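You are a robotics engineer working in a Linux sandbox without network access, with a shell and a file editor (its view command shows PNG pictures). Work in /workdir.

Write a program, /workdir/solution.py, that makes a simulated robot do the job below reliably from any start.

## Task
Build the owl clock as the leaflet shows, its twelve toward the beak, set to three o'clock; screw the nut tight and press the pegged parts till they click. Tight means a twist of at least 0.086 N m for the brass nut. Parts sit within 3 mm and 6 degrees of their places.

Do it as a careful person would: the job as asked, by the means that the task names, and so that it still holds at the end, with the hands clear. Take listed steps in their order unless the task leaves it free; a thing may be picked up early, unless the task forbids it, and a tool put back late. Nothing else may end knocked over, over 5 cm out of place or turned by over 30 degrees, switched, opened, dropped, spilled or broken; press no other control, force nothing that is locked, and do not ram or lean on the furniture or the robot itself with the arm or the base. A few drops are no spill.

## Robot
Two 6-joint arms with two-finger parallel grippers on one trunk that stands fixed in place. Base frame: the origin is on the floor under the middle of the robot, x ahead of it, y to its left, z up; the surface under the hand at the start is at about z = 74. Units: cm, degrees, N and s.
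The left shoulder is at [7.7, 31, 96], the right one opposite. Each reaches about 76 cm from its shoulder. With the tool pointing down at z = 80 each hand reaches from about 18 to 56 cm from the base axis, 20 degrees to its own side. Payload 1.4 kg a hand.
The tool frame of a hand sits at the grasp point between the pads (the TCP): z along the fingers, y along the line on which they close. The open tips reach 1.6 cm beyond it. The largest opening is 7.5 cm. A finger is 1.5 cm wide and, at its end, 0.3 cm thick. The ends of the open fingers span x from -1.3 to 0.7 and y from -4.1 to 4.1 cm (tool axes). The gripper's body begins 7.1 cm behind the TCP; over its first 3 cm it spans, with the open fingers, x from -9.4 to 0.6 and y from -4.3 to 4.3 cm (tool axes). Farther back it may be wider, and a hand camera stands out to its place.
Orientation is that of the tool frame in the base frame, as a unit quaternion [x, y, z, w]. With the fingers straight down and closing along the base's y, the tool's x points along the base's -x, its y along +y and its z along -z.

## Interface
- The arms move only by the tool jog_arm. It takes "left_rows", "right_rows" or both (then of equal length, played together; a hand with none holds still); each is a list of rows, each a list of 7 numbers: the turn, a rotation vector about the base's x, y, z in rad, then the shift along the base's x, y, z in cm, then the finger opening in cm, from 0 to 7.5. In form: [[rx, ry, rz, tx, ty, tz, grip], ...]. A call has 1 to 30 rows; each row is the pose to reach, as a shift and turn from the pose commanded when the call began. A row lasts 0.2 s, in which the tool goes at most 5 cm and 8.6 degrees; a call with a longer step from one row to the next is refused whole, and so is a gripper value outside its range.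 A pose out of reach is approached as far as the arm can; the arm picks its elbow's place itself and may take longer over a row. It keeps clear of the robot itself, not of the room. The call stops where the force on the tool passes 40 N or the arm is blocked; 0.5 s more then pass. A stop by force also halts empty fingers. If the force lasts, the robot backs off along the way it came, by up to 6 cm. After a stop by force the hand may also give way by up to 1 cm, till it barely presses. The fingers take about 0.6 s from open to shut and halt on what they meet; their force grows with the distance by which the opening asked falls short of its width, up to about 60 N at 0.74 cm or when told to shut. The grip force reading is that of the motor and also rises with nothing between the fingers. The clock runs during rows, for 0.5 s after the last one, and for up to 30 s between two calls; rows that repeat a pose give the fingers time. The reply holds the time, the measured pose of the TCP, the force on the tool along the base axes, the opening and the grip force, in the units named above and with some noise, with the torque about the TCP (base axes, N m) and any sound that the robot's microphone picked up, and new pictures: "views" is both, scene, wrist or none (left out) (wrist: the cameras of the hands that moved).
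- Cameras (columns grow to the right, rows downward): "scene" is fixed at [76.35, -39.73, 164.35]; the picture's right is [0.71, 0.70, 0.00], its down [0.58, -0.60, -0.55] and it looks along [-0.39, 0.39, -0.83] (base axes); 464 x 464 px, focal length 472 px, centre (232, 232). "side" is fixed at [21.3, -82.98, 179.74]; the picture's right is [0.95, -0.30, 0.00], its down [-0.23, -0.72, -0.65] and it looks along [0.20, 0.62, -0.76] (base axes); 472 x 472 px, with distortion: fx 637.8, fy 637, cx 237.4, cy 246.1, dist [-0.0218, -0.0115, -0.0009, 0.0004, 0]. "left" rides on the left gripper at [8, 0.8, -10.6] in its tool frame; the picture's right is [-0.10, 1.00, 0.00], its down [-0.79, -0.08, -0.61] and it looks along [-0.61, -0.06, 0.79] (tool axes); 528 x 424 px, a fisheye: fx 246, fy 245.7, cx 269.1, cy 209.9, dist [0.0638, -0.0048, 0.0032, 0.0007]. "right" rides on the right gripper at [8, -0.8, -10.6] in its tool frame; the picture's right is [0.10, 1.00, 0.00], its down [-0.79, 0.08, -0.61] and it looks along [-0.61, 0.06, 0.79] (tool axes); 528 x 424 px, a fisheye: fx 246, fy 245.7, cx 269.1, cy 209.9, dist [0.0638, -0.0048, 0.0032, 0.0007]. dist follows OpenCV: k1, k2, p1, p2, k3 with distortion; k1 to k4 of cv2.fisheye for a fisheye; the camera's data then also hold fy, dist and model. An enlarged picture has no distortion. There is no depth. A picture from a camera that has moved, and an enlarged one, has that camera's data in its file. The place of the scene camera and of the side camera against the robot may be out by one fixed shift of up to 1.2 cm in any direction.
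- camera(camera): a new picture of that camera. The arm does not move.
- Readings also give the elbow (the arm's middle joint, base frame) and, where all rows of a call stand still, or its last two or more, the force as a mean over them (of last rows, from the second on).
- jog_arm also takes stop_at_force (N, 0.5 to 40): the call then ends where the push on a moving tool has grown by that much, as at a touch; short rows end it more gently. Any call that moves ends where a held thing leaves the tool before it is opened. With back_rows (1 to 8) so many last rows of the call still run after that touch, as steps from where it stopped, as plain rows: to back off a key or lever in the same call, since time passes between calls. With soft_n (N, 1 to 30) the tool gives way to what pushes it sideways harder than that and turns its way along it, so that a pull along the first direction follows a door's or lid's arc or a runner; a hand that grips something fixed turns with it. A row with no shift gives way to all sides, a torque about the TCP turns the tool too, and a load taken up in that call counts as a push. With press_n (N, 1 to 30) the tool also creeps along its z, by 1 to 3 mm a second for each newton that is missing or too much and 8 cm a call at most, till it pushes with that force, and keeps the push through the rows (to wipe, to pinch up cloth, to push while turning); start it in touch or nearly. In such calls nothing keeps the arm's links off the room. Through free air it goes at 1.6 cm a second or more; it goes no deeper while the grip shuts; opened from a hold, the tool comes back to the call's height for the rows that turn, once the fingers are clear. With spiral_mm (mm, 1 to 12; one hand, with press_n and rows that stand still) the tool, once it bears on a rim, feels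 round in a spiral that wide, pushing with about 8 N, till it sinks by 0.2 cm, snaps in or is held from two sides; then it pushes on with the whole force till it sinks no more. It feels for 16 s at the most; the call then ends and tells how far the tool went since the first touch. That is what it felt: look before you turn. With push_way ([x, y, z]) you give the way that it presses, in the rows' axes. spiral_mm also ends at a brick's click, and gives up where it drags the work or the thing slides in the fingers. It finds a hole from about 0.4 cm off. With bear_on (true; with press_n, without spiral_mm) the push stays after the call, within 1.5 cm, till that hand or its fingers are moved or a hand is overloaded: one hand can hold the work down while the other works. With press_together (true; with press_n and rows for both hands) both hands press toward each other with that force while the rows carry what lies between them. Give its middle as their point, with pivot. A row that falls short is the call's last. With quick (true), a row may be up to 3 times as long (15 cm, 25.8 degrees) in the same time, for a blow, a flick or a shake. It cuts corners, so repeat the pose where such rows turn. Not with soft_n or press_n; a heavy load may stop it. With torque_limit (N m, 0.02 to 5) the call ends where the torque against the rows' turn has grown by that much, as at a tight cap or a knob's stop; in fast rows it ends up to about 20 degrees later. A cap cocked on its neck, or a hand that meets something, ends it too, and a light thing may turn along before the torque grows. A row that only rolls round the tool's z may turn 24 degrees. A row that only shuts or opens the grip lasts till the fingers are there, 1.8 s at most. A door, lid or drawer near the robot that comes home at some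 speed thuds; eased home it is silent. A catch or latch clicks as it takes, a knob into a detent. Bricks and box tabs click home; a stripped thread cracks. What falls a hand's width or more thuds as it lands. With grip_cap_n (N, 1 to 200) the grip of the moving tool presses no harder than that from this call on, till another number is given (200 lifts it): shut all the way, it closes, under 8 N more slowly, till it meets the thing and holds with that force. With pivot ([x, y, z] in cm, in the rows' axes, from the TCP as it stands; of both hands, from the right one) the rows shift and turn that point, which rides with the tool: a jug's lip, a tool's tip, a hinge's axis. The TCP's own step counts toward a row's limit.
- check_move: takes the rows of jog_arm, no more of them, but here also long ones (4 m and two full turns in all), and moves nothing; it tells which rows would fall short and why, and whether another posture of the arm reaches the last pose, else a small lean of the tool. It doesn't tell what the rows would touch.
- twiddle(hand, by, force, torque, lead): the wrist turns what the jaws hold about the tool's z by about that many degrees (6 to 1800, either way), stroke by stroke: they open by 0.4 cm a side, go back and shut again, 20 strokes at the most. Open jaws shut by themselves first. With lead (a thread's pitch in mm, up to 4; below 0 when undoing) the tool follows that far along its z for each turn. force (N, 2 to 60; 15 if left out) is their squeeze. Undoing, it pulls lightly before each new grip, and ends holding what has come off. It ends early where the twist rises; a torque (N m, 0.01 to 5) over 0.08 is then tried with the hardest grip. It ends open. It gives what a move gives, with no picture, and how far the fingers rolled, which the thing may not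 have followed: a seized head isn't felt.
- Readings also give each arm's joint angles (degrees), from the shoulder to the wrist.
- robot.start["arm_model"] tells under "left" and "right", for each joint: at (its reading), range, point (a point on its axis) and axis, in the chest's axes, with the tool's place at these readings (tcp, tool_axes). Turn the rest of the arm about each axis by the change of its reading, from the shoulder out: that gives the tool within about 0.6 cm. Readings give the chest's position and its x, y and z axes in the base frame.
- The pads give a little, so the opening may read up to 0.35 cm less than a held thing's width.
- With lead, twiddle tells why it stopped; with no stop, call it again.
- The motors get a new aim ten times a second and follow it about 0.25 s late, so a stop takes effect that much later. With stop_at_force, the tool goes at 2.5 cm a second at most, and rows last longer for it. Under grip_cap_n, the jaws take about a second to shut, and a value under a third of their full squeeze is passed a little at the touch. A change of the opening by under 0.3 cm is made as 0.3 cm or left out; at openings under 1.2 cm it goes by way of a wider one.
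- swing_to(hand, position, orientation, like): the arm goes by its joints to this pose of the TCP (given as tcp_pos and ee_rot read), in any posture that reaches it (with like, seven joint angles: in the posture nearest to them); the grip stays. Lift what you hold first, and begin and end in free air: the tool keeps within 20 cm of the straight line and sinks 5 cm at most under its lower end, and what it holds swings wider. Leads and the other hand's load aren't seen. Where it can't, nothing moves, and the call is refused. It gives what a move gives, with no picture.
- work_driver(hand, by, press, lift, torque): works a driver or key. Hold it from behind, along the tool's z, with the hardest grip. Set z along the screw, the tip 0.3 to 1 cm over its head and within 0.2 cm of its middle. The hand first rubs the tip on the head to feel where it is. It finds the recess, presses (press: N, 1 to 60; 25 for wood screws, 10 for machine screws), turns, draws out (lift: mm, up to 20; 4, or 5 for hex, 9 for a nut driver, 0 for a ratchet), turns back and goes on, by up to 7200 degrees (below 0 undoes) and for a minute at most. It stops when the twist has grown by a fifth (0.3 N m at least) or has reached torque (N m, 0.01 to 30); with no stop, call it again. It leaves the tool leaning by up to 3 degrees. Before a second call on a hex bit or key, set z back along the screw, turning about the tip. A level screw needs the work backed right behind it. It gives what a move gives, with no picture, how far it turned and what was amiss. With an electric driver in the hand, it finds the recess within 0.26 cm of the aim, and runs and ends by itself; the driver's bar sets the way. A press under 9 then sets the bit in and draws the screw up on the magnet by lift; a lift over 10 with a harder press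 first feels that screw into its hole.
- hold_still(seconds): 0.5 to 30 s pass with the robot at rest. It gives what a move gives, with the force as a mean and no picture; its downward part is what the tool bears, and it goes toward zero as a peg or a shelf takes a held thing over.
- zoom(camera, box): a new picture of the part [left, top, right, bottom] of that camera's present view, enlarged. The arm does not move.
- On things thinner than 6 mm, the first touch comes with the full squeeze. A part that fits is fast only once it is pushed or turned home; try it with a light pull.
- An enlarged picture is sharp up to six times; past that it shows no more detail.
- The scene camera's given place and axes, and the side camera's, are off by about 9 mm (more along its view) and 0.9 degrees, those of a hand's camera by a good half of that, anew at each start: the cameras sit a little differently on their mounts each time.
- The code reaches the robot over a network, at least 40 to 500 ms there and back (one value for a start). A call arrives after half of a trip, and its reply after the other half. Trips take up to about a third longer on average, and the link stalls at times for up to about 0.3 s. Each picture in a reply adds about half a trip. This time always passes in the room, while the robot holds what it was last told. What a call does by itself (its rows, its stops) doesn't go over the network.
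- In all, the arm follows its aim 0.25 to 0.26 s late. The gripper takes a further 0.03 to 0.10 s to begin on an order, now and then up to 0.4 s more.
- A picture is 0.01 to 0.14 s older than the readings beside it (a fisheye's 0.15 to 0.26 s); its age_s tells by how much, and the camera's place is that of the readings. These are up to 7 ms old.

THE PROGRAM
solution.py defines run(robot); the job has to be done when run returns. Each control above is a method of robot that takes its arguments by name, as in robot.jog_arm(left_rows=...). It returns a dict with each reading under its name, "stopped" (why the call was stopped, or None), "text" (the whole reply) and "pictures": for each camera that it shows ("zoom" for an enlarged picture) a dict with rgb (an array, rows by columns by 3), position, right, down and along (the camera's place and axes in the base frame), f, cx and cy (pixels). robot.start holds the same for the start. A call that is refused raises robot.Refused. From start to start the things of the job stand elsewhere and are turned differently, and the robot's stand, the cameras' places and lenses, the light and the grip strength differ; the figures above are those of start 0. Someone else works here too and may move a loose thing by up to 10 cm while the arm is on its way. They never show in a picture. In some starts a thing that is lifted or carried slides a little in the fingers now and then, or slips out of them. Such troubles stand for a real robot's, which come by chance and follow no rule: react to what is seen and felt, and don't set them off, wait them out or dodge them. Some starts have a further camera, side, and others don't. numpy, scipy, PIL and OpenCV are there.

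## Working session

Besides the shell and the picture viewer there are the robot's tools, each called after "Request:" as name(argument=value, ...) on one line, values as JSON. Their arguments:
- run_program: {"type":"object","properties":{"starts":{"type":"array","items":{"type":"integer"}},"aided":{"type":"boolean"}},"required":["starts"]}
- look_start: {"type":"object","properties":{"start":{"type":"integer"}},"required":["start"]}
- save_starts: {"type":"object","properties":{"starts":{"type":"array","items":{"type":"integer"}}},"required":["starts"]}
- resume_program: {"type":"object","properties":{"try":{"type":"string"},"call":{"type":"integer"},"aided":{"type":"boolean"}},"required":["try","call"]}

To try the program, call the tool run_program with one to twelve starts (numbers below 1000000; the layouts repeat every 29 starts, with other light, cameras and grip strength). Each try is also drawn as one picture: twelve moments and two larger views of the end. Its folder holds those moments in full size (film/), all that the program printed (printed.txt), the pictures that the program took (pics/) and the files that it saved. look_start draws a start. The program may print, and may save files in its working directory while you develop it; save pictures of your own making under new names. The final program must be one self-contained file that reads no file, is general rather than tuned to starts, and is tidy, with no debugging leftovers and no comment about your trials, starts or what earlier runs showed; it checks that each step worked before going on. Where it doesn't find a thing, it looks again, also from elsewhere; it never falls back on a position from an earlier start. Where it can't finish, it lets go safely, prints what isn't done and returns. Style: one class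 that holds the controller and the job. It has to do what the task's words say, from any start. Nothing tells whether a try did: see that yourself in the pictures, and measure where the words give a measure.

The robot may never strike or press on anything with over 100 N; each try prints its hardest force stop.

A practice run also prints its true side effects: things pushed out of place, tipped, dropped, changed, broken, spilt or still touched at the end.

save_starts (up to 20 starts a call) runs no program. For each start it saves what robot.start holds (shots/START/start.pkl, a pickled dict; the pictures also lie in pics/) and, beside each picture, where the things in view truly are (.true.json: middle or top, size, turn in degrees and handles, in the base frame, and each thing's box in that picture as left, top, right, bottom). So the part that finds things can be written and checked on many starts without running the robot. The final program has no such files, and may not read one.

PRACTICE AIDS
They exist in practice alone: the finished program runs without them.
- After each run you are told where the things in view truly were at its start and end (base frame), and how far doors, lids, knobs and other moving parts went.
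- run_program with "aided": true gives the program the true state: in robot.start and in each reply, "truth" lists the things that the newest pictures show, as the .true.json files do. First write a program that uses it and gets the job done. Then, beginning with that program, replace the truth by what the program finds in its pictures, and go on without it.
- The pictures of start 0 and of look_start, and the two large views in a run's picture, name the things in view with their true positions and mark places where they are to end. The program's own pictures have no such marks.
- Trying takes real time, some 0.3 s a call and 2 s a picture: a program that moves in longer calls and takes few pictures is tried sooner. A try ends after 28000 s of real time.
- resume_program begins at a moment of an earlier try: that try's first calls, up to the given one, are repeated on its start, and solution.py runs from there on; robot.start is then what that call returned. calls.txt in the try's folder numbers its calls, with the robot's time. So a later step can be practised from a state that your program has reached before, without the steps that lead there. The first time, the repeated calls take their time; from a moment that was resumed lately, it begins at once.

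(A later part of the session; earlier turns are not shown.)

```bash
cd /workdir && cat src/a_geometry.py src/b_models.py
```

```text
"""Builds the owl clock with two soft arms, guided by the hand cameras.

Every thing has a small model made of convex solids. Fitting a model's edges to a picture gives
its pose; a Kalman filter joins these fits into the places of the things and the errors of the
arms. Units: cm, rad and N, unless a name says degrees.
"""
import itertools
from types import SimpleNamespace as Record

import cv2
import numpy as np
from scipy.spatial import ConvexHull
from scipy.spatial.transform import Rotation

DEG = np.pi / 180
TABLE = 74.0
HANDS = ('left', 'right')


# ------------------------------------------------------------------ poses

def unit(v):
    return v / (np.linalg.norm(v, axis=-1, keepdims=True) + 1e-12)


def wrap(angle):
    return (angle + np.pi) % (2 * np.pi) - np.pi


def pose(shift=(0, 0, 0), turn=(0, 0, 0)):
    """A 4x4 pose from a shift and a rotation vector or matrix."""
    turn = np.asarray(turn, float)
    T = np.eye(4)
    T[:3, :3] = turn if turn.ndim == 2 else cv2.Rodrigues(turn)[0]
    T[:3, 3] = shift
    return T


def spin(axis, angle):
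    """Poses that turn about the x (0), y (1) or z (2) axis; the angle may be an array."""
    i, j = (axis + 1) % 3, (axis + 2) % 3
    T = np.zeros(np.shape(angle) + (4, 4)) + np.eye(4)
    T[..., i, i] = T[..., j, j] = np.cos(angle)
    T[..., j, i] = np.sin(angle)
    T[..., i, j] = -T[..., j, i]
    return T


def flat(x=0., y=0., z=0., yaw=0.):
    T = spin(2, yaw)
    T[:3, 3] = x, y, z
    return T


def inverse(T):
    return pose(-T[:3, :3].T @ T[:3, 3], T[:3, :3].T)


def apply(T, points):
    return np.asarray(points, float) @ T[:3, :3].T + T[:3, 3]


def turn_of(R):
    return Rotation.from_matrix(R[:3, :3]).as_rotvec()


def yaw_of(T):
    return np.arctan2(T[1, 0], T[0, 0])


def nudge(T, step):
    """T moved by a shift and a turn given in its own axes."""
    return T @ pose(step[:3], step[3:])


def step_between(A, B):
    """The step with which nudge takes A to B."""
    D = inverse(A) @ B
    return np.r_[D[:3, 3], turn_of(D)]


def raised(T, height):
    return flat(z=height) @ T


# ------------------------------------------------------------------ the arm's geometry

DOWN = np.diag([-1., 1, -1, 1])
SHOULDER_OFFSET, UPPER_ARM, FOREARM, ELBOW_BEND, WRIST_LINK = 2.0, 26.4, 25.224, 13.761 * DEG, 7.4
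WRIST_IN_TOOL = np.array([-4.4, 0, -16.63])


def forward(shoulder, q):
    """The tool's pose at the joint angles q."""
    pitch = np.cumsum(q[1:4]) - [0, ELBOW_BEND, 0]
    links = np.array([UPPER_ARM, FOREARM, WRIST_LINK])
    T = spin(1, pitch[2] - np.pi) @ spin(0, q[4] - np.pi / 2) @ spin(2, q[5]) @ DOWN
    T[:3, 3] = [SHOULDER_OFFSET + links @ np.sin(pitch), 0, links @ np.cos(pitch)] - T[:3, :3] @ WRIST_IN_TOOL
    return flat(*shoulder, -q[0]) @ T


def backward(shoulder, T):
    """Joint angles for one tool pose or many, and by how many cm each lies within reach."""
    wrist = T[..., :3, 3] + T[..., :3, :3] @ WRIST_IN_TOOL - shoulder
    q1 = -np.arctan2(wrist[..., 1], wrist[..., 0])
    M = spin(2, q1) @ T @ DOWN
    pitch = np.pi + np.arctan2(M[..., 0, 2], M[..., 2, 2])
    q5 = np.pi / 2 - np.arcsin(np.clip(M[..., 1, 2], -1, 1))
    q6 = np.arctan2(M[..., 1, 0], M[..., 1, 1])
    out = np.hypot(wrist[..., 0], wrist[..., 1]) - SHOULDER_OFFSET - WRIST_LINK * np.sin(pitch)
    up = wrist[..., 2] - WRIST_LINK * np.cos(pitch)
    span = np.hypot(out, up)
    bend = np.arccos(np.clip((span ** 2 - UPPER_ARM ** 2 - FOREARM ** 2) / (2 * UPPER_ARM * FOREARM), -1, .999))
    q2 = np.arctan2(out, up) - np.arctan2(FOREARM * np.sin(bend), UPPER_ARM + FOREARM * np.cos(bend))
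    q3 = bend + ELBOW_BEND
    return np.stack([q1, q2, q3, pitch - q2 - q3, q5, q6], -1), UPPER_ARM + FOREARM - span


def upright(x, y, z, yaw=0., lean=0.):
    """A tool pose pointing down, its fingers leaning forward in the direction yaw."""
    return flat(x, y, z, yaw) @ spin(1, -lean) @ DOWN


# ------------------------------------------------------------------ models of the things

def oval(x, y, a, b=None, n=32):
    t = (np.arange(n) + .5) * 2 * np.pi / n
    k = 2 / (1 + np.cos(np.pi / n))
    return np.c_[x + a * k * np.cos(t), y + (b or a) * k * np.sin(t)]


def circle(radius, n=32):
    return oval(0, 0, radius, n=n)


def box(x, y, a, b=None):
    return np.array([[1, 1], [-1, 1], [-1, -1], [1, -1]]) * [a, b or a] + [x, y]


def mirrored(*outlines):
    half = np.vstack(outlines)
    return np.vstack([half, half * [-1, 1]])


def stack(outline, *levels):
    """The corners of an outline repeated at some heights; a level (z, k) also scales it by k."""
    outline = np.asarray(outline, float)
    middle = (outline.max(0) + outline.min(0)) / 2
    levels = [level if isinstance(level, tuple) else (level, 1.) for level in levels]
    return np.vstack([np.c_[middle + (outline - middle) * k, np.full(len(outline), z)] for z, k in levels])


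def solid(tint, corners, lines='outline', pitch=.15, opaque=True):
    """A convex solid with sample points along its edges.

    lines says which edges show: its 'outline', the rim of its 'top', the mouth of a 'hole', or
    the 'waist' of a recess.
    """
    corners = np.asarray(corners, float)
    hull = ConvexHull(corners)
    normals = hull.equations[:, :3]
    face, corner = np.divmod(np.arange(3 * len(normals)), 3)
    other = hull.neighbors[face, corner]
    sharp = (face < other) & ((normals[face] * normals[other]).sum(1) < .999999)
    face, corner, other = face[sharp], corner[sharp], other[sharp]
    start, end = (corners[hull.simplices[face, (corner + k) % 3]] for k in (1, 2))
    swap = normals[face, 2] > normals[other, 2]
    lower, upper = np.where(swap, other, face), np.where(swap, face, other)
    counts = np.ceil(np.linalg.norm(end - start, axis=1) / pitch).astype(int).clip(1)
    edge = np.repeat(np.arange(len(counts)), counts)
    share = (np.concatenate([np.arange(n) for n in counts]) + .5) / counts[edge]
    planes = np.unique(hull.equations.round(6), axis=0)
    middle = (corners.max(0) + corners.min(0)) / 2
    return Record(tint=tint, lines=lines, corners=corners, planes=planes, middle=middle,
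                  opaque=opaque and lines in ('outline', 'top'),
                  radius=np.linalg.norm(corners - middle, axis=1).max(),
                  points=start[edge] + (end - start)[edge] * share[:, None], along=unit(end - start)[edge],
                  lower=normals[lower][edge], upper=normals[upper][edge])


def middle_of(model):
    corners = np.vstack([body.corners for body in model])[:, :2]
    return (corners.max(0) + corners.min(0)) / 2


def hole(tint, outline, z):
    return solid(tint, stack(outline, z - .01, z), 'hole')


def board_model():
    ear = np.vstack([oval(8.2, 17.96, .43, n=16), [[8.82, 12], [4., 15.4]]])
    plates = oval(0, 0, 11.8, 10.5, 64), oval(0, 11, 9.2, 5.8, 48), ear, ear * [-1, 1]
    model = [solid('blue', stack(outline, 0, 1.2), 'top', .5) for outline in plates]
    walls = [box(0, -2.87, 3.02, .15)]
    pegs = [stack(box(0, 8.3, .34), 1.2, 1.8, (2.1, .8))]
    for side in (-1, 1):
        walls += [box(side * 2.87, 0, .15, 2.72), box(side * 1.97, 2.87, 1.05, .15)]
        pegs += [stack(oval(side * 8.8, y, .28, n=12), 1.2, 1.87, (2.1, .8)) for y in (2.6, -1.2)]
        pegs += [stack(box(side * 3.4, -8.1, .34), 1.2, 1.8, (2.1, .8)),
                 stack(oval(side * 3.6, 11.5, .385, n=12), 1.2, 2.7, (2.9, .8))]
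    return (model + [solid('warm', stack(wall, 1.2, 1.83), pitch=.4) for wall in walls]
            + [solid('warm', peg, pitch=.2) for peg in pegs])


def hand_model(tint, widths, lengths, bore):
    blade = mirrored([[widths[0], .5], [widths[1], lengths[0]], [.02, lengths[1]]])
    return [solid(tint, stack(circle(.787), 0, .74, (.8, .93))), solid(tint, stack(blade, 0, .25)),
            hole('light', circle(bore, 12), .8)]


def gripper_model(gap):
    """The two fingers, in the tool's frame."""
    knee = [[.796, 0, -1.222], [.796, .753, -1.222], [-2.398, 0, -1.222], [-2.398, .376, -1.222]]
    tip = [[.779, .009, 1.47], [.779, .279, 1.47], [-.292, .009, 1.508], [-.292, .279, 1.508], [-1.378, 0, .272]]
    root = [[.6, .2, -7], [.864, 3.106, -7], [-7.473, .396, -7], [-3, 3, -7]]
    return [solid('dark', (np.array(corners) + [0, gap / 2, 0]) * [1, side, 1], pitch=pitch)
            for side in (-1, 1) for corners, pitch in ((tip + knee, .1), (knee + root, .4))]


GRIPPER_BODY = [solid('dark', stack(box(-4.4, 0, 5, 5), -25, -7.1), pitch=9)]

# A part's origin lies under its hole, and its y axis points to the owl's head when it is in place.
MODELS = dict(
    board=board_model(),
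    wing=[solid('navy', stack(np.vstack([oval(0, 1.702, 1.794, 2.396), oval(0, -.763, 1.739, 2.871),
                                         oval(0, -5.406, .288, n=12)]), 0, .9), pitch=.25),
          hole('light', oval(0, 1.9, .336, n=12), .9), hole('light', oval(0, -1.9, .336, n=12), .9)],
    foot=[solid('warm', stack(mirrored(oval(.974, .806, .287, n=12), oval(1.484, -.809, .287, n=12)), 0, .9)),
          *[solid('warm', stack(oval(x, -1.197, .588, n=20), 0, .83)) for x in (-1.246, 0, 1.246)],
          hole('light', box(0, 0, .392), .9)],
    beak=[solid('warm', stack(mirrored(oval(1.187, .705, .178, n=12), oval(0, -1.754, .178, n=12)), 0, 1.2)),
          hole('light', box(0, 0, .392), 1.2)],
    eye=[solid('white', stack(circle(2.6, 48), 0, .9), 'top', .2), hole('white', circle(.426, 16), .9)],
    pupil=[solid('dark', stack(circle(1.193), 0, .92, (1.13, .85), (1.3, .55), (1.4, .1)))],
    movement=[solid('dark', stack(box(0, 0, 2.55), 0, 1.6), pitch=.25),
              solid('white', stack(box(0, 3.25, .77, .7), .3, 1.), 'top'),
              solid('brass', stack(circle(.495, 16), 1.6, 2.66, (2.9, .8)), pitch=.1),
              solid('any', stack(circle(.29, 12), 2.9, 3.65, (3.74, .8)), pitch=.1),
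              solid('brass', stack(circle(.176, 12), 3.74, 5.01, (5.2, .6)), pitch=.1)],
    face=[solid('warm', stack(circle(6.104, 64), 0, 1.23, (1.4, .972)), pitch=.4, opaque=False),
          solid('warm', stack(circle(5.507, 64), .382, 1.259), 'waist', .4),
          solid('red', stack([[0, 3.198], [.573, 2.231], [-.573, 2.231]], .382, .39), 'top', .1, opaque=False),
          hole('white', circle(.548, 16), .382), solid(None, stack(circle(6.), 0, .36), pitch=9)],
    nut=[solid('brass', stack(circle(1.21), (0, .941), .578, (.8, .91)), pitch=.3),
         hole('any', circle(1.1), .8), hole('any', circle(.53, 16), .8)],
    hour=hand_model('dark', (.393, .56), (2.296, 3.474), .299),
    minute=hand_model('red', (.298, .422), (3.784, 4.961), .197),
    cap=[solid('brass', stack(circle(.647), 0, .697, (1.1, .609)), pitch=.1)])
SHAFT_ABOVE_FACE = MODELS['movement'][2:] + [solid(None, stack(circle(3), 1.5, 2.), pitch=9)]
ROUND = ('eye', 'pupil', 'nut', 'cap')
```

```bash
cd /workdir && cat src/c_pictures.py src/c_task.py
```

```text
# ------------------------------------------------------------------ pictures

TINTS = dict(
    blue=lambda r, g, b: (b - r) / (r + b + 300) * 4,
    warm=lambda r, g, b: (r - b) / (r + b + 20) * 2,
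    brass=lambda r, g, b: (g - b) / (g + b + 20) * 2,
    red=lambda r, g, b: (r - g) / (r + g + 20) * 2,
    navy=lambda r, g, b: -np.log(r + g + 40) * 1.5,
    dark=lambda r, g, b: -np.log(np.maximum(np.maximum(r, g), b) + 20),
    light=lambda r, g, b: np.log(np.maximum(np.maximum(r, g), b) + 20),
    any=lambda r, g, b: np.log(r + g + b + 60),
    white=lambda r, g, b: np.log(np.minimum(np.minimum(r, g), b) + 20) * 2)


def tone(tint, colours):
    """A measure that is higher on a solid of this tint than beside it; 'any' may also be lower."""
    return TINTS[tint](*np.moveaxis(colours, -1, 0))


def contrast(tint, within, beside):
    return np.abs(within - beside) if tint == 'any' else within - beside


def fisheye_radius(picture, angle):
    return angle * np.polyval([*picture['dist'][::-1], 1], angle ** 2)


def project(picture, points):
    """The pixels at which points, given in the camera's frame, show."""
    focal = [picture['f'], picture.get('fy', picture['f'])]
    if picture.get('model') == 'fisheye':
        aside = np.linalg.norm(points[..., :2], axis=-1, keepdims=True) + 1e-9
        plane = points[..., :2] / aside * fisheye_radius(picture, np.arctan2(aside, points[..., 2:]))
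    else:
        plane = points[..., :2] / np.maximum(points[..., 2:], 1e-3)
    return plane * focal + [picture['cx'], picture['cy']]


def rays(picture, pixels):
    """The directions in which pixels look, in the camera's frame."""
    plane = (pixels - np.array([picture['cx'], picture['cy']])) / [picture['f'], picture.get('fy', picture['f'])]
    aside = np.linalg.norm(plane, axis=-1, keepdims=True) + 1e-9
    if picture.get('model') == 'fisheye':
        angles = np.linspace(0, 1.7, 400)
        angle = np.interp(aside, fisheye_radius(picture, angles), angles)
    else:
        angle = np.arctan(aside)
    return np.concatenate([plane / aside * np.sin(angle), np.cos(angle)], -1)


def sample(image, pixels):
    pixels = (pixels - .5).astype('f4')
    return cv2.remap(image, pixels[..., 0], pixels[..., 1], cv2.INTER_LINEAR, borderMode=cv2.BORDER_REPLICATE)


def inside(picture, points, border=4):
    pixels = project(picture, points)
    size = np.array(picture['rgb'].shape[1::-1])
    ahead = points[..., 2] > .3 * np.linalg.norm(points, axis=-1)
    return ahead & (pixels > border).all(-1) & (pixels < size - border).all(-1)


def hidden_by(body, eye, points, margin, also_behind=False):
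    """Which lines of sight from the eye to the points pass through a solid grown by the margin."""
    length = np.linalg.norm(points - eye, axis=1)
    way = (points - eye) / length[:, None]
    near = np.linalg.norm(np.cross(way, body.middle - eye), axis=1) < body.radius + 2 * max(margin, 0)
    hidden = np.zeros(len(points), bool)
    if near.any():
        rate = way[near] @ body.planes[:, :3].T
        depth = (margin - body.planes[:, 3] - body.planes[:, :3] @ eye) / np.where(np.abs(rate) < 1e-9, 1e-9, rate)
        enter, leave = np.where(rate < 0, depth, 0).max(1), np.where(rate >= 0, depth, 1e9).min(1)
        hidden[near] = (enter < leave) & (also_behind | (enter < length[near] - 2.5 * max(margin, 0) - .02))
    return hidden


def subset(record, keep):
    return Record(**{name: values[keep] for name, values in vars(record).items()})


def visible_edges(picture, model, T, screens=()):
    """The edge points of a model at T that show past the screens (model, pose, margin).

    All poses are given in the camera's frame.
    """
    eye = inverse(T)[:3, 3]
    parts = []
    for index, body in enumerate(model):
        if body.tint is None:
            continue
        lower, upper = (((eye - body.points) * normal).sum(1) > 0 for normal in (body.lower, body.upper))
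        top = (body.upper[:, 2] > .999) & upper
        recess = body.lines in ('hole', 'waist')
        if body.lines == 'waist':
            shows = top & lower | (body.lower[:, 2] < -.999) & ~lower & ~upper
        else:
            shows = lower != upper if body.lines == 'outline' else top
        keep = np.flatnonzero(shows)
        for other in model:
            if other is not body and other.opaque and len(keep):
                merges = other.tint == body.tint and not recess
                margin = -.02 if recess or other.tint is None else .08
                keep = keep[~hidden_by(other, eye, body.points[keep], margin, merges)]
        outward = (body.lower + body.upper)[keep]
        outward[top[keep] | recess, 2] = 0
        parts.append((body.points[keep], body.along[keep], unit(outward) * (-1 if recess else 1),
                      np.full(len(keep), index)))
    edges = Record(**dict(zip(('points', 'along', 'outward', 'body'), map(np.concatenate, zip(*parts)))))
    keep = inside(picture, apply(T, edges.points))
    for screen, place, margin in screens:
        back = inverse(place)
        points = apply(back @ T, edges.points)
        for body in screen:
            if body.opaque:
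                keep &= ~hidden_by(body, back[:3, 3], points, margin)
    return subset(edges, keep)


def edge_normals(picture, edges, T):
    """The pixels of edge points, and the directions along and out of the edge in the picture."""
    pixels = project(picture, apply(T, edges.points))
    along = unit(project(picture, apply(T, edges.points + .01 * edges.along)) - pixels)
    outward = project(picture, apply(T, edges.points + .01 * edges.outward)) - pixels
    normal = along[:, ::-1] * [1, -1]
    return pixels, along, normal * np.where((outward * normal).sum(1) < 0, -1, 1)[:, None]


def find_edges(picture, model, edges, T, reach):
    """Seeks each edge point across its edge, up to reach pixels: its pixel, normal and clearness."""
    pixels, along, normal = edge_normals(picture, edges, T)
    pad = 8
    offsets = np.arange(-2 * reach - pad, 2 * reach + pad + 1) / 2
    lines = pixels[:, None] + offsets[None, :, None] * normal[:, None]
    colours = sum(sample(picture['smooth'], lines + k * along[:, None]) for k in (-1, 0, 1)) / 3
    drop = np.zeros((len(pixels), len(offsets) - 2 * pad))
    for index in np.unique(edges.body):
        own, tint = edges.body == index, model[index].tint
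        tones = tone(tint, colours[own])
        drop[own] = contrast(tint, tones[:, pad - 3:-pad - 3], tones[:, pad + 3:-pad + 3])
    best = (drop * np.exp(-.5 * (offsets[pad:-pad] / (.9 * reach)) ** 2)).argmax(1)
    row = np.arange(len(pixels))
    clearness = np.clip(drop[row, best] / .12 - 1, 0, 1)
    change = unit(colours[row, best + pad + 4] - colours[row, best + pad - 4])
    slope = np.maximum((np.gradient(colours, axis=1) * change[:, None]).sum(2), 0) ** 2
    shift = offsets[best + pad]
    for _ in range(3):
        weight = slope * np.exp(-.5 * ((offsets - shift[:, None]) / 1.3) ** 2)
        shift = (weight * offsets).sum(1) / (weight.sum(1) + 1e-9)
    return pixels + shift[:, None] * normal, normal, clearness


def fit_edges(picture, model, guess, spread, screens=(), start=None, reaches=(10, 6, 4, 3)):
    """Fits a model's pose to a picture; spread is the covariance of the step from the guess.

    Returns the pose, the step, what the picture alone tells of it (information and evidence),
    and the share of the edge points that lie on an edge.
    """
    prior = np.linalg.inv(spread)
    step = np.zeros(6) if start is None else step_between(guess, start)
    for reach in reaches:
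        T = nudge(guess, step)
        edges = visible_edges(picture, model, T, screens)
        if len(edges.body) < 8:
            return Record(pose=T, step=step, score=0., count=0, edges=edges, good=np.zeros(len(edges.body), bool))
        found, normal, clearness = find_edges(picture, model, edges, T, reach)
        misses = [((project(picture, apply(nudge(guess, step + change), edges.points)) - found) * normal).sum(1)
                  for change in np.vstack([np.zeros(6), 1e-4 * np.eye(6)])]
        miss, slope = misses[0], (np.array(misses[1:]) - misses[0]).T / 1e-4
        noise = np.hypot(.4, .012 * picture['f'] / np.linalg.norm(apply(T, edges.points), axis=1))
        change = np.zeros(6)
        for blur in np.geomspace(.7 * reach, max(.3, reach / 7), 6):
            scale = np.maximum(blur, 1.3 * noise)
            weight = clearness / (1 + ((miss + slope @ change) / scale) ** 2) ** 2
            weight = weight * min(1., 40 / max(weight.sum(), 1e-9)) / (noise * scale / 1.3)
            information = slope.T @ (slope * weight[:, None])
            change = -np.linalg.solve(information + prior, slope.T @ (weight * miss) + prior @ step)
        step = step + change
    good = (np.abs(miss + slope @ change) < 2.4 * noise) & (clearness > .5)
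    return Record(pose=nudge(guess, step), step=step, information=information, evidence=(information + prior) @ step,
                  score=good.mean(), count=good.sum(), edges=edges, good=good)


def search_plane(picture, model, guess, span, turns=(0.,), screens=()):
    """The pose, shifted by up to span in the guess's own plane and turned, whose edges stand out most."""
    size = picture['f'] / np.linalg.norm(guess[:3, 3])
    pitch = max(span / 14, 1 / size)
    gap = max(1.3, pitch * size)
    blurred = cv2.GaussianBlur(picture['smooth'], (0, 0), gap / 2)
    tones = {tint: tone(tint, blurred) for tint in {body.tint for body in model} - {None}}
    line = np.arange(-span, span + pitch / 2, pitch)
    shifts = np.array([(x, y, 0) for x in line for y in line])
    middle = flat(*middle_of(model))
    best = -1., guess
    for turn in turns:
        T = guess @ middle @ flat(yaw=turn) @ inverse(middle)
        edges = visible_edges(picture, model, T, screens)
        edges = subset(edges, slice(None, None, 1 + len(edges.body) // 120))
        if len(edges.body) < 8:
            continue
        normal = gap * edge_normals(picture, edges, T)[2]
        pixels = project(picture, apply(T, edges.points) + (shifts @ guess[:3, :3].T)[:, None])
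        merit = np.zeros(len(shifts))
        for index in np.unique(edges.body):
            own, tint = edges.body == index, model[index].tint
            drop = contrast(tint, *(sample(tones[tint], pixels[:, own] + side * normal[own]) for side in (-1, 1)))
            merit += np.clip(drop / .3, -.7, 1).sum(1) / len(own)
        if merit.max() > best[0]:
            best = merit.max(), pose(guess[:3, :3] @ shifts[merit.argmax()]) @ T
    return best[1]


# ------------------------------------------------------------------ the table seen from above

MAP_CELL, MAP_CORNER, MAP_SHAPE = .2, np.array([0, -75]), (475, 825)
MAP_POINTS = np.dstack([*(np.indices(MAP_SHAPE) * MAP_CELL + MAP_CORNER[:, None, None]), np.full(MAP_SHAPE, TABLE + .5)])
# Each part's colour, and the area in square cm that it takes up in a slanting view.
LOOKS = dict(wing=('navy', 27), foot=('warm', 12), beak=('warm', 8.5), eye=('white', 20), pupil=('dark', 6.2),
             movement=('dark', 33), face=('warm', 135), nut=('warm', 5.4), hour=('dark', 5.2), minute=('warm', 6.4),
             cap=('warm', 2.2))


def map_cells(points):
    cells = np.round((points[..., :2] - MAP_CORNER) / MAP_CELL).astype(int)
    return np.clip(cells, 0, np.array(MAP_SHAPE) - 1)


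def grown(mask, width):
    size = 2 * int(round(width / MAP_CELL)) + 1
    return cv2.dilate(mask, cv2.getStructuringElement(cv2.MORPH_ELLIPSE, (size, size)))


def covered(picture, screens):
    """The pixels that the screens take up."""
    mask = np.zeros(picture['rgb'].shape[:2], 'u1')
    for model, place, _ in screens:
        for body in model:
            points = apply(place, np.vstack([body.points, body.corners]))
            points = points[points[:, 2] > .5]
            if len(points) > 2:
                cv2.fillConvexPoly(mask, cv2.convexHull(project(picture, points).astype('i4')), 255)
    return cv2.dilate(mask, np.ones((7, 7)))


def top_view(picture, camera, screens):
    """Maps of where the picture shows bare table and each colour of the things, past the screens."""
    points = apply(inverse(camera), MAP_POINTS)
    pixels = project(picture, points)
    shown = inside(picture, points) & (sample(covered(picture, screens), pixels) == 0)
    shown &= np.linalg.norm(points, axis=2) < 64
    colours = sample(picture['smooth'], pixels) + 5
    grey = shown & (np.ptp(colours, axis=2) < .3 * colours.max(2)) & (np.abs(MAP_POINTS[..., 0] - 48) < 20)
    table = usual = np.median(colours[grey], axis=0) if grey.any() else np.full(3, 150.)
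    for limit in (.25, .15, .1):
        ratio = colours / table
        bare = (shown & (np.abs(ratio.mean(2) - 1) < limit) & (np.ptp(ratio, axis=2) < .1)).astype('f4')[::5, ::5, None]
        total = cv2.GaussianBlur(np.dstack([colours[::5, ::5] * bare, bare]), (0, 0), 4) + 1e-3 * np.r_[usual, 1]
        table = cv2.resize(total[..., :3] / total[..., 3:], MAP_SHAPE[::-1])
    r, g, b = np.moveaxis(colours / table - 1, -1, 0)
    masks = dict(shown=shown, bare=(np.abs(g) < .2) & (np.abs(r - b) < .13), blue=(b - r > .35) & (g > -.33),
                 navy=(b - r > .14) & (g < -.33), dark=(g < -.36) & (np.abs(r - b) < .14),
                 white=np.minimum(r, b) > .21, warm=r - b > .2)
    return {name: (mask & shown).astype('u1') for name, mask in masks.items()}


def find_board(view):
    """The level pose at which the board, less dial and eyes, covers most blue and least bare table, or None."""
    gain = ((view['blue'] | view['navy']).astype('f4') - view['bare'])[::2, ::2]
    shapes = [(plate.corners, 1.) for plate in MODELS['board'][:4]]
    shapes += [(stack(oval(*disc), 0), 0.) for disc in ((0, 0, 6.5), (3.6, 11.5, 2.8), (-3.6, 11.5, 2.8))]
    best = 70 / (2 * MAP_CELL) ** 2, None
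    for yaw in np.arange(0, 360, 4) * DEG:
        outline = np.zeros((105, 105), 'f4')
        for corners, weight in shapes:
            cells = apply(flat(yaw=yaw), corners)[:, 1::-1] / (2 * MAP_CELL) + 52.5
            cv2.fillConvexPoly(outline, cv2.convexHull(cells.astype('i4')), weight)
        _, merit, _, (column, row) = cv2.minMaxLoc(cv2.filter2D(gain, -1, outline, borderType=cv2.BORDER_CONSTANT))
        if merit > best[0]:
            best = merit, flat(*MAP_POINTS[2 * row, 2 * column, :2], TABLE, yaw)
    return best[1]


def find_blobs(view, ground):
    """Patches of one colour with ground all round: the middle of each and the kinds that it may be."""
    blobs = []
    for colour in ('navy', 'dark', 'white', 'warm'):
        closed = cv2.morphologyEx(view[colour], cv2.MORPH_CLOSE, np.ones((3, 3)))
        for contour in cv2.findContours(closed, cv2.RETR_LIST, cv2.CHAIN_APPROX_NONE)[0]:
            area = (len(contour) / 2 - cv2.contourArea(contour, True)) * MAP_CELL ** 2
            kinds = [kind for kind, (own, usual) in LOOKS.items() if own == colour and .55 < area / usual < 1.7]
            if not kinds:
                continue
            low, high = np.maximum(contour.min(0)[0] - 8, 0), contour.max(0)[0] + 9
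            window = slice(low[1], high[1]), slice(low[0], high[0])
            patch = cv2.drawContours(np.zeros_like(ground[window]), [contour - low], 0, 1, cv2.FILLED)
            ring = grown(patch, 1.4) > grown(patch, .7)
            shown = view['shown'][window][ring]
            if shown.mean() > .6 and ground[window][ring].sum() > .7 * shown.sum():
                blobs.append(Record(middle=MAP_POINTS[window][patch > 0].mean(0), kinds=kinds, area=area))
    return blobs


# ------------------------------------------------------------------ grasps and places

def grasp_table(kind):
    """Ways to hold a part: the point between the pads, the fingers' heading, the width, the
    heights between which the pads bear, and a cost."""
    def ways(x, y, headings, width, low, high, cost=0.):
        return [Record(x=x, y=y, heading=h * DEG, width=width, low=low, high=high, cost=cost) for h in headings]

    any_way = range(0, 360, 15)
    if kind == 'board':
        return ways(0, 0, (90, 270), 6.04, 1.35, 1.83) + ways(2, 0, (0,), 6.04, 1.35, 1.83) + ways(-2, 0, (180,), 6.04, 1.35, 1.83)
    if kind == 'wing':
        return ways(0, 0, (90, 270), 3.53, .17, .9)
    if kind == 'foot':
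        return ways(0, -.35, (0, 180), 2.88, .17, .85) + ways(0, -1.05, (90, 270), 3.66, .17, .85, 1)
    if kind == 'beak':
        return (ways(0, -.53, (0, 180), 2.81, .2, 1.2, .3) + ways(-.22, .24, (64.3, 244.3), 2.49, .2, 1.2)
                + ways(.22, .24, (115.7, 295.7), 2.49, .2, 1.2))
    if kind == 'movement':
        return ways(0, 0, (90, 270), 5.1, .8, 1.6) + ways(0, 0, any_way, .99, 1.75, 2.7, 3)
    if kind == 'face':
        return [way for h in any_way for side in (-90, 90)
                for way in ways(5.8 * np.cos(h * DEG), 5.8 * np.sin(h * DEG), [h + side], .6, .58, 1.3)]
    if kind in ('hour', 'minute'):
        return [way for h in any_way for across in [abs(np.cos(h * DEG))]
                for way in (ways(0, 0, [h], 1.57, .17, .75, across) if across < .6 else ways(0, 0, [h], 1.57, .36, .75, 3))]
    width, high = dict(eye=(5.2, .9), pupil=(2.39, .95), nut=(2.4, .75), cap=(1.29, .75))[kind]
    return ways(0, 0, any_way, width, .17, high)


def tool_on_part(way, lean):
    """The tool's pose in the part's frame, with the pads' bearing patch centred on the grasp point."""
    profile = np.array([[.796, 0, -1.222], [.779, 0, 1.47], [-.292, 0, 1.508], [-1.378, 0, .272]])
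    ahead, _, up = apply(upright(0, 0, 0, lean=lean), profile).T
    tip = up.argmin()
    level = up[tip] + .6 * (way.high - way.low)
    middle = (np.interp(level, up[tip::-1], ahead[tip::-1]) + np.interp(level, up[tip:], ahead[tip:])) / 2
    return flat(way.x, way.y, way.low, way.heading) @ upright(-middle, 0, -up[tip], lean=lean)


LEANS = np.array([0, 8, 16, 24, 32, 39, 45, 51]) * DEG
GRASPS = {kind: [Record(**vars(way), lean=lean, tool=tool_on_part(way, lean))
                 for way in grasp_table(kind) for lean in LEANS] for kind in MODELS}


def touch_table(x, y, z, gap):
    """Ways to set the fingertips on a point of a part."""
    ways = [Record(x=x, y=y, heading=heading * DEG, width=gap, low=z, high=z) for heading in range(0, 360, 15)]
    return [Record(**vars(way), lean=lean, tool=tool_on_part(way, lean)) for way in ways for lean in LEANS]


def step(kind, x, y, z, top, yaw=0.):
    """A part's place on the board, the height of the peg or shaft over which it has to pass, how
    far off it may land, and whether it clicks home."""
    return Record(kind=kind, place=flat(x, y, z, yaw), top=top, part=None, tried=[],
                  clicks=kind not in ('eye', 'face', 'nut'),
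                  slack=dict(movement=.2, face=.25, nut=.2, minute=.09, cap=.09).get(kind, .11))


def leaflet_steps():
    return [step('wing', 8.8, .7, 1.2, 2.1), step('wing', -8.8, .7, 1.2, 2.1),
            step('foot', 3.4, -8.1, 1.2, 2.1), step('foot', -3.4, -8.1, 1.2, 2.1),
            step('beak', 0, 8.3, 1.2, 2.1),
            step('eye', 3.6, 11.5, 1.2, 2.9), step('eye', -3.6, 11.5, 1.2, 2.9),
            step('pupil', 3.6, 11.5, 2.1, 2.9), step('pupil', -3.6, 11.5, 2.1, 2.9),
            step('movement', 0, 0, 1.2, 1.83), step('face', 0, 0, 2.8, 6.4), step('nut', 0, 0, 3.2, 6.4),
            step('hour', 0, 0, 4.1, 6.4, -90 * DEG), step('minute', 0, 0, 4.95, 6.4), step('cap', 0, 0, 5.8, 6.4)]


# For a press from above: the height of a part's top, and the opening that straddles its peg or shaft.
TOPS = dict(wing=(.9, 1.2), foot=(.9, 1.), beak=(1.2, 0.), eye=(.9, 2.), pupil=(1.37, 0.), movement=(1.6, 2.4),
            hour=(.8, .8), minute=(.8, .7), cap=(1.1, 0.))
```

```bash
cd /workdir && cat src/d_controller.py
```

```text
# ------------------------------------------------------------------ the controller and the job

# An arm's errors: of its base, joint zeros, sag, backlash, the tool's seat, and a rest that wanders.
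BASE, ZERO, SAG, BACKLASH, SEAT, WANDER = (slice(6 * k, 6 * k + 6) for k in range(6))
ARM_SPREAD = np.r_[.7, .7, .9, np.array([.8, 1.2, .8, 1, 1, 1, 2, 2, 1.5, .01, .05, .08, .3, .3, .01,
                                         .15, .1, .06, .1, .12, .06]) * DEG,
                   .3, .3, .3, np.array([.5, .5, 4, .05, .05, .06, .1, .08, .08]) * DEG]
ARM_USUAL = np.r_[np.zeros(15), np.array([.4, .3, 0, -.2, -.1, 0, -.03, -.13, -.02]) * DEG, np.zeros(12)]
FRICTION = np.array([.5, 1.3, 1.1, .8, .75, .75]) * DEG
STIFFNESS = np.array([80, 80, 80, 10, 10, 10])
WAYS, RUN_UP, EASE = np.array([1, 1, 1, -1, 1, 1]), 3 * DEG, FRICTION * [.4, .6, .6, .6, .4, .6]
FINGER_POINTS = np.unique((np.vstack([body.points for body in gripper_model(0)[2:]]) / .35).round(), axis=0,
                          return_index=True)[1]
FINGER_POINTS = np.vstack([body.points for body in gripper_model(0)[2:]])[FINGER_POINTS]
FINGER_POINTS = FINGER_POINTS[FINGER_POINTS[:, 2] > -5]
REGRASP_COST = 3.
HOVER = .5
HELD_SPREAD = np.array([.04, .03, .04, .6 * DEG, 1.5 * DEG, 1.5 * DEG])
SLID_SPREAD = np.array([.3, .06, .3, 1.5 * DEG, 8 * DEG, 3 * DEG])
OFFSETS = np.array(list(itertools.product(np.linspace(-.36, .36, 25), repeat=2)))
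CARRY_GRIP, NUT_GRIP, FIRM_GRIP = 30, 35, 55
NUT_PITCH, NUT_RUN, NUT_TWIST = .1, .6, .16


class OwlClockBuilder:
    """Finds the parts, carries each to its place on the board and makes it fast."""

    def __init__(self, robot):
        self.robot = robot
        self.reply = robot.start
        self.state = np.tile(ARM_USUAL, 2)
        self.spread = np.diag(np.tile(ARM_SPREAD, 2) ** 2)
        self.arms = [self.describe_arm(index, hand) for index, hand in enumerate(HANDS)]
        self.things = []
        self.board = None
        self.steps = leaflet_steps()
        self.working = self.arms[0]
        self.clicked = False
        self.lost_at = None
        self.known_table = np.zeros((0, 2))

    # -------------------------------------------------------------- where the arms are

    def describe_arm(self, index, hand):
        start = self.robot.start
        model = start['arm_model'][hand]
        chest = np.subtract(start[hand + '_tcp_pos'], model['tcp'])
        shoulder = chest + [*model['point'][0][:2], model['point'][1][2]]
        q = self.joint_angles(hand, model['at'])
        limits = np.sort([self.joint_angles(hand, ends) for ends in np.transpose(model['range'])], axis=0)
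        tool = forward(shoulder, q)
        mount = inverse(tool) @ self.camera_reading(start['pictures'][hand])
        return Record(hand=hand, shoulder=shoulder, limits=limits,
                      errors=np.arange(36) + 36 * index, q=q, aim=tool, anchored=False, pull=np.zeros(6),
                      friction=np.array([FRICTION, -FRICTION]), given_mount=mount, mount=mount,
                      gap=start[hand + '_finger_gap'], grip=7.5, holds=None, approaches=0)

    @staticmethod
    def joint_angles(hand, readings):
        """The six joint angles, those of the mirrored right arm counted like the left arm's."""
        q = np.array(readings)[[0, 1, 3, 4, 5, 6]] * DEG
        return q if hand == 'left' else q * [-1, 1, 1, 1, -1, -1] + [0, 0, 0, 0, np.pi, 0]

    @staticmethod
    def camera_reading(picture):
        axes = np.array([picture['right'], picture['down'], picture['along']]).T
        return pose(picture['position'], Rotation.from_matrix(axes).as_matrix())

    @staticmethod
    def bending(errors, q, pull):
        """By how much the joints truly differ from their readings, while the motors pull the ways given."""
        pitch = np.cumsum(q[..., 1:4], -1) - [0, ELBOW_BEND, 0]
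        load = np.zeros(q.shape)
        load[..., 3:0:-1] = np.cumsum((np.sin(pitch) * [7.5, 5, 1.4])[..., ::-1], -1)
        load[..., 4] = .6 * np.cos(q[..., 4]) * np.cos(pitch[..., 2])
        return errors[ZERO] + errors[SAG] * load + errors[BACKLASH] * pull + errors[WANDER]

    def tool(self, arm, state=None, q=None):
        """Where the fingers truly are, or would be at the readings q."""
        errors = (self.state if state is None else state)[arm.errors]
        q = arm.q if q is None else q
        chain = forward((0, 0, 0), q + self.bending(errors, q, arm.pull))
        return nudge(nudge(pose(arm.shoulder), errors[BASE]) @ chain, errors[SEAT])

    def camera(self, arm, state=None):
        return self.tool(arm, state) @ arm.mount

    def solve(self, arm, T, pull=0.):
        """The readings at which the fingers truly are at T (one pose or many), and the reach to spare."""
        errors = self.state[arm.errors]
        base, seat = nudge(pose(arm.shoulder), errors[BASE]), nudge(np.eye(4), errors[SEAT])
        bent, spare = backward(np.zeros(3), inverse(base) @ T @ inverse(seat))
        return bent - self.bending(errors, bent, pull), spare

    def joints_for(self, arm, T, pull=0.):
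        return self.solve(arm, T, pull)[0]

    def room(self, arm, T):
        """How freely the arm reaches T (one pose or many): 1 or more is ample, below 0 is not at all."""
        q, spare = self.solve(arm, T)
        to_limits = np.minimum(q - arm.limits[0], arm.limits[1] - q).min(-1)
        return np.minimum((spare - .3) / 3, (to_limits - 3 * DEG) / (12 * DEG))

    def note_joints(self, arm, q):
        keep = np.exp(-np.abs(q - arm.q).sum() / (40 * DEG))
        wander = arm.errors[WANDER]
        self.state[wander] *= keep
        self.spread[wander] *= keep
        self.spread[:, wander] *= keep
        self.spread[wander, wander] += (1 - keep ** 2) * ARM_SPREAD[WANDER] ** 2
        arm.q = q
        arm.pull = np.tanh((backward(arm.shoulder, arm.aim)[0] - q) / (.15 * DEG))

    def listen(self, reply):
        self.clicked |= any(line.startswith('heard') and ('snap' in line or 'click' in line)
                            for line in reply['text'].splitlines())
        return reply

    def note(self, reply):
        """Takes in the readings of a reply; the TCP's place sharpens the rounded joint angles."""
        self.reply = self.listen(reply)
        for arm in self.arms:
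            q = self.joint_angles(arm.hand, reply[arm.hand + '_joint angles'])
            places = np.array([forward(arm.shoulder, q + change)[:3, 3]
                               for change in np.vstack([np.zeros(6), 1e-4 * np.eye(6)])])
            slope = (places[1:] - places[0]).T / 1e-4
            miss = reply[arm.hand + '_tcp_pos'] - places[0]
            self.note_joints(arm, q + slope.T @ np.linalg.solve(slope @ slope.T + 100 * np.eye(3), miss))
            arm.gap = reply[arm.hand + '_finger_gap']
        return reply

    # -------------------------------------------------------------- moving

    def play(self, arm, aims, **options):
        """Commands the poses one a row, with rows put in where a step is too long."""
        rows = []
        for before, aim in zip([arm.aim] + aims, aims):
            step = step_between(before, aim)
            count = int(max(np.linalg.norm(step[:3]) / 4.8, np.linalg.norm(step[3:]) / (8.3 * DEG))) + 1
            rows += [nudge(before, step * k / count) for k in range(1, count + 1)]
        for first in range(0, len(rows), 30):
            batch = rows[first:first + 30]
            numbers = [[*turn_of(aim @ inverse(arm.aim)), *(aim - arm.aim)[:3, 3], arm.grip] for aim in batch]
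            reply = self.robot.jog_arm(**{arm.hand + '_rows': np.array(numbers).tolist()}, **options)
            arm.aim = batch[-1]
            self.note(reply)
            if reply['stopped'] or 'out of reach' in reply['text']:
                self.lose_aim(arm)
                break
        if arm.holds and arm.gap < arm.holds.width - .35:
            raise InterruptedError(f'the {arm.holds.kind} has left the fingers')
        return reply

    def lose_aim(self, arm):
        """After a call that chose its own end, the commanded pose is known only roughly."""
        arm.aim, arm.anchored = forward(arm.shoulder, arm.q), False

    def anchor(self, arm):
        """In free air, makes the commanded pose known again by commanding the present one."""
        if arm.anchored:
            return
        here = forward(arm.shoulder, arm.q)
        try:
            reply = self.robot.swing_to(hand=arm.hand, position=here[:3, 3].tolist(),
                                        orientation=Rotation.from_matrix(here[:3, :3]).as_quat().tolist(),
                                        like=list(self.reply[arm.hand + '_joint angles']))
        except self.robot.Refused:
            return
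        arm.aim, arm.anchored = here, not reply['stopped']
        self.note(reply)

    def glide(self, arm, path, speed=3.5, crawl=.3, hold=0, **options):
        """Follows a path of joint angles smoothly, each motor leading by its joint's friction."""
        path = np.array([arm.q, *np.clip(path, arm.limits[0] + 2.5 * DEG, arm.limits[1] - 2.5 * DEG)])
        places = np.array([forward(arm.shoulder, q)[:3, 3] for q in path])
        lengths = np.maximum(np.linalg.norm(np.diff(places, axis=0), axis=1),
                             np.linalg.norm(np.diff(path, axis=0), axis=1) / (2.5 * DEG))
        marks = np.r_[0, np.cumsum(lengths + 1e-6)]
        left, pace, ticks = 0., crawl, []
        while left < marks[-1]:
            ticks.append(marks[-1] - left)
            left += min(pace, speed, 1.2 + np.sqrt(1.2 * (marks[-1] - left)))
            pace *= 1.6
        lead = backward(arm.shoulder, arm.aim)[0] - arm.q
        rest, aims = arm.q, []
        for tick in ticks[::-1]:
            q = np.array([np.interp(tick, marks, column) for column in path.T])
            moving = np.abs(q - rest) > .08 * DEG
            lead = np.where(moving, np.where(q > rest, *arm.friction), lead + rest - q)
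            rest = np.where(moving, q, rest)
            aims.append(forward(arm.shoulder, q + lead))
            lead = lead + q - rest
        return self.play(arm, aims + aims[-1:] * hold, **options)

    def line(self, arm, start, end):
        """Joint angles along the straight line between two true poses."""
        step = step_between(start, end)
        count = int(max(np.linalg.norm(step[:3]) / 2, np.linalg.norm(step[3:]) / (8 * DEG))) + 1
        return [self.joints_for(arm, nudge(start, step * k / count)) for k in range(1, count + 1)]

    def set_grip(self, arm, opening, **options):
        arm.grip = float(np.clip(opening, 0, 7.5))
        return self.play(arm, [arm.aim], **options)

    # -------------------------------------------------------------- where the things are

    def add_thing(self, kind, place, on=None):
        thing = Record(kind=kind, model=MODELS[kind], slots=len(self.state) + np.arange(3),
                       on=None, z=TABLE, taken=None, in_hand=None, width=0., done=False)
        self.state = np.r_[self.state, np.zeros(3)]
        self.spread = np.pad(self.spread, (0, 3))
        self.things.append(thing)
        self.put(thing, place, on)
        return thing

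    def put(self, thing, place, on=None, spread=1.):
        """Takes the thing to lie level at this place, known to spread cm, on the table or on a thing."""
        local = place if on is None else inverse(self.place(on)) @ place
        thing.on, thing.z = on, local[2, 3]
        self.state[thing.slots] = local[0, 3], local[1, 3], yaw_of(local)
        self.spread[thing.slots] = self.spread[:, thing.slots] = 0
        self.loosen(thing, spread)

    def loosen(self, thing, spread):
        turn = 1e-3 if thing.kind in ROUND else spread / (8 if thing.kind == 'board' else 3)
        self.spread[thing.slots, thing.slots] += np.array([spread, spread, turn]) ** 2

    def place(self, thing, state=None):
        for arm in self.arms:
            if arm.holds is thing:
                return self.tool(arm, state=state) @ thing.in_hand
        x, y, yaw = (self.state if state is None else state)[thing.slots]
        local = flat(x, y, thing.z, yaw)
        return local if thing.on is None else self.place(thing.on, state) @ local

    def snap(self, arm, points=None):
        """A picture by the hand's camera, enlarged on the world points if some are given."""
        if points is None:
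            picture = self.listen(self.robot.camera(camera=arm.hand))['pictures'][arm.hand]
        else:
            lens = self.robot.start['pictures'][arm.hand]
            size = np.array(lens['rgb'].shape[1::-1])
            pixels = np.clip(project(lens, apply(inverse(self.camera(arm)), points)), 0, size)
            half = np.clip(np.ptp(pixels, axis=0).max() / 2, 64, 150)
            middle = np.clip((pixels.max(0) + pixels.min(0)) / 2, half + 1, size - half - 1)
            corners = [int(v) for v in np.r_[middle - half, middle + half]]
            picture = self.listen(self.robot.zoom(camera=arm.hand, box=corners))['pictures']['zoom']
        self.note_joints(arm, backward(arm.shoulder, self.camera_reading(picture) @ inverse(arm.given_mount))[0])
        return dict(picture, smooth=cv2.GaussianBlur(picture['rgb'].astype('f4'), (0, 0), .7))

    def bounds(self, thing, margin):
        """World points round a thing, that far outside it."""
        corners = np.vstack([body.corners for body in thing.model])
        return apply(self.place(thing), (corners[:, None] + margin * np.c_[circle(1, 8), np.zeros(8)]).reshape(-1, 3))

    def hand_screens(self, arm):
        """The hand and what it holds, with poses in its camera's frame."""
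        hand = inverse(arm.mount)
        held = [(arm.holds.model, hand @ arm.holds.in_hand, .12)] if arm.holds else []
        return [(gripper_model(arm.gap), hand, .1), (GRIPPER_BODY, hand, .3)] + held

    def screens(self, arm, seen):
        """What may hide a thing from the arm's camera, with poses in the camera's frame."""
        back = inverse(self.camera(arm))
        near = [thing for thing in self.lying(seen) if thing is not self.board
                and np.linalg.norm((self.place(thing) - self.place(seen))[:2, 3]) < 25]
        return (self.hand_screens(arm)[:2 if seen is arm.holds else 3]
                + [(thing.model, back @ self.place(thing), .4 if thing.kind == 'face' and not seen.on else .12)
                   for thing in near])

    @staticmethod
    def fit_floor(thing, T):
        """The covariance that the faults of a model leave in a fit at T, however sharp the picture."""
        large = thing.kind == 'board'
        depth = np.r_[inverse(T)[:3, 3], 0, 0, 0] * (.001 if large else .006)
        return np.outer(depth, depth) + np.diag(np.r_[[.012] * 3, [(.06 if large else .6) * DEG] * 3] ** 2)

    def measure(self, arm, picture, thing, span=0., near=None):
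        """Fits a lying thing in a picture and, if the fit is good, updates the filter with it.

        The thing is sought up to span from where it is thought to be, or from the pose near.
        """
        guess = inverse(self.camera(arm)) @ self.place(thing)
        slots, below = arm.errors, thing
        while below:
            slots, below = np.r_[slots, below.slots], below.on
        slope = np.zeros((6, len(self.state)))
        for slot in slots:
            state = self.state.copy()
            state[slot] += 1e-4
            slope[:, slot] = step_between(guess, inverse(self.camera(arm, state)) @ self.place(thing, state)) / 1e-4
        large, floor, screens = thing.kind == 'board', self.fit_floor(thing, guess), self.screens(arm, thing)
        start = guess if near is None else inverse(self.camera(arm)) @ near
        if span:
            turns = [0.] if thing.kind in ROUND else np.arange(-2, 3) * (1.5 if large else 6) * DEG
            start = search_plane(picture, thing.model, start, span, turns, screens)
        leeway = .3 + span + np.linalg.norm((start - guess)[:3, 3])
        loose = slope @ self.spread @ slope.T + floor
        loose += np.diag([leeway, leeway, .02, .001, .001, 1e-3 if thing.kind in ROUND else .1 + leeway / 8]) ** 2
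        reaches = (16, 10, 6, 4, 3) if np.sqrt(loose[2, 2]) > .3 or not (large or span) else (10, 6, 4, 3)
        fit = fit_edges(picture, thing.model, guess, loose, screens, start, reaches)
        if fit.score < .5 or fit.count < (60 if large else 14):
            return None
        for _ in range(2):
            expected = slope @ self.spread @ slope.T + floor
            weights = np.linalg.inv(expected)
            narrowed = np.linalg.inv(fit.information + weights)
            step = narrowed @ fit.evidence
            fit.surprise = step @ weights @ step + (step - fit.step) @ fit.information @ (step - fit.step)
            if fit.surprise < 30:
                break
            log('  surprise', thing.kind, fit.surprise, fit.step / UNITS)
            self.loosen(thing, leeway)
        else:
            return None
        gain = self.spread @ slope.T @ weights
        self.state += gain @ step
        self.spread -= gain @ (expected - narrowed) @ gain.T
        self.spread = (self.spread + self.spread.T) / 2
        return fit

    def measure_held(self, arm, picture):
        """Fits the held part in a picture: as it was taken, or else as it has slid since."""
        part = arm.holds
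        guess = inverse(arm.mount) @ part.taken
        to_part = np.kron(np.eye(2), part.taken[:3, :3].T)
        floor, screens = self.fit_floor(part, guess), self.screens(arm, part)
        for spread in (HELD_SPREAD, SLID_SPREAD):
            freedom = to_part @ np.diag(spread ** 2) @ to_part.T + floor / 2
            if part.kind in ROUND:
                freedom[5] = freedom[:, 5] = [0, 0, 0, 0, 0, 1e-8]
            starts = [part.in_hand] if spread is HELD_SPREAD else [
                pose((x, 0, z), (0, tilt * DEG, 0)) @ part.taken
                for x in (-.4, 0, .4) for z in (0, .4) for tilt in (-10, 0, 10)]
            fit = max((fit_edges(picture, part.model, guess, freedom + floor, screens, inverse(arm.mount) @ start,
                                 (16, 10, 6, 4, 3)) for start in starts), key=lambda fit: fit.score)
            if fit.score < .5 or fit.count < 14:
                continue
            weights = np.linalg.inv(freedom + floor)
            if fit.step @ weights @ fit.step < 25:
                part.in_hand = nudge(part.taken, freedom @ weights @ fit.step)
                if spread is SLID_SPREAD:
                    log('SLID', part.kind, step_between(inverse(part.taken), inverse(part.in_hand)) / UNITS, fit.score)
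                    part.taken = part.in_hand
                return fit
        return None

    def calibrate_camera(self, arm):
        """Finds how the camera sits on the hand from pictures of the fingers."""
        given = inverse(arm.given_mount)
        spread = np.diag([.5, .5, .5, .007, .007, .007]) ** 2
        information, evidence, start = np.linalg.inv(spread), np.zeros(6), None
        for opening in (7.5, 4.5, 2):
            self.set_grip(arm, opening)
            model = gripper_model(arm.gap)
            picture = self.snap(arm, None if start is None else apply(self.tool(arm), stack(circle(arm.gap / 2 + 2), 0)))
            fit = fit_edges(picture, model, given, spread, [(GRIPPER_BODY, given, .5)], start,
                            (25, 16, 10, 6, 4, 3) if start is None else (10, 6, 4, 3))
            if fit.score > .5:
                information, evidence = information + fit.information, evidence + fit.evidence
                start = nudge(given, np.linalg.solve(information, evidence))
                arm.mount = inverse(start)
        self.set_grip(arm, 7.5)
```

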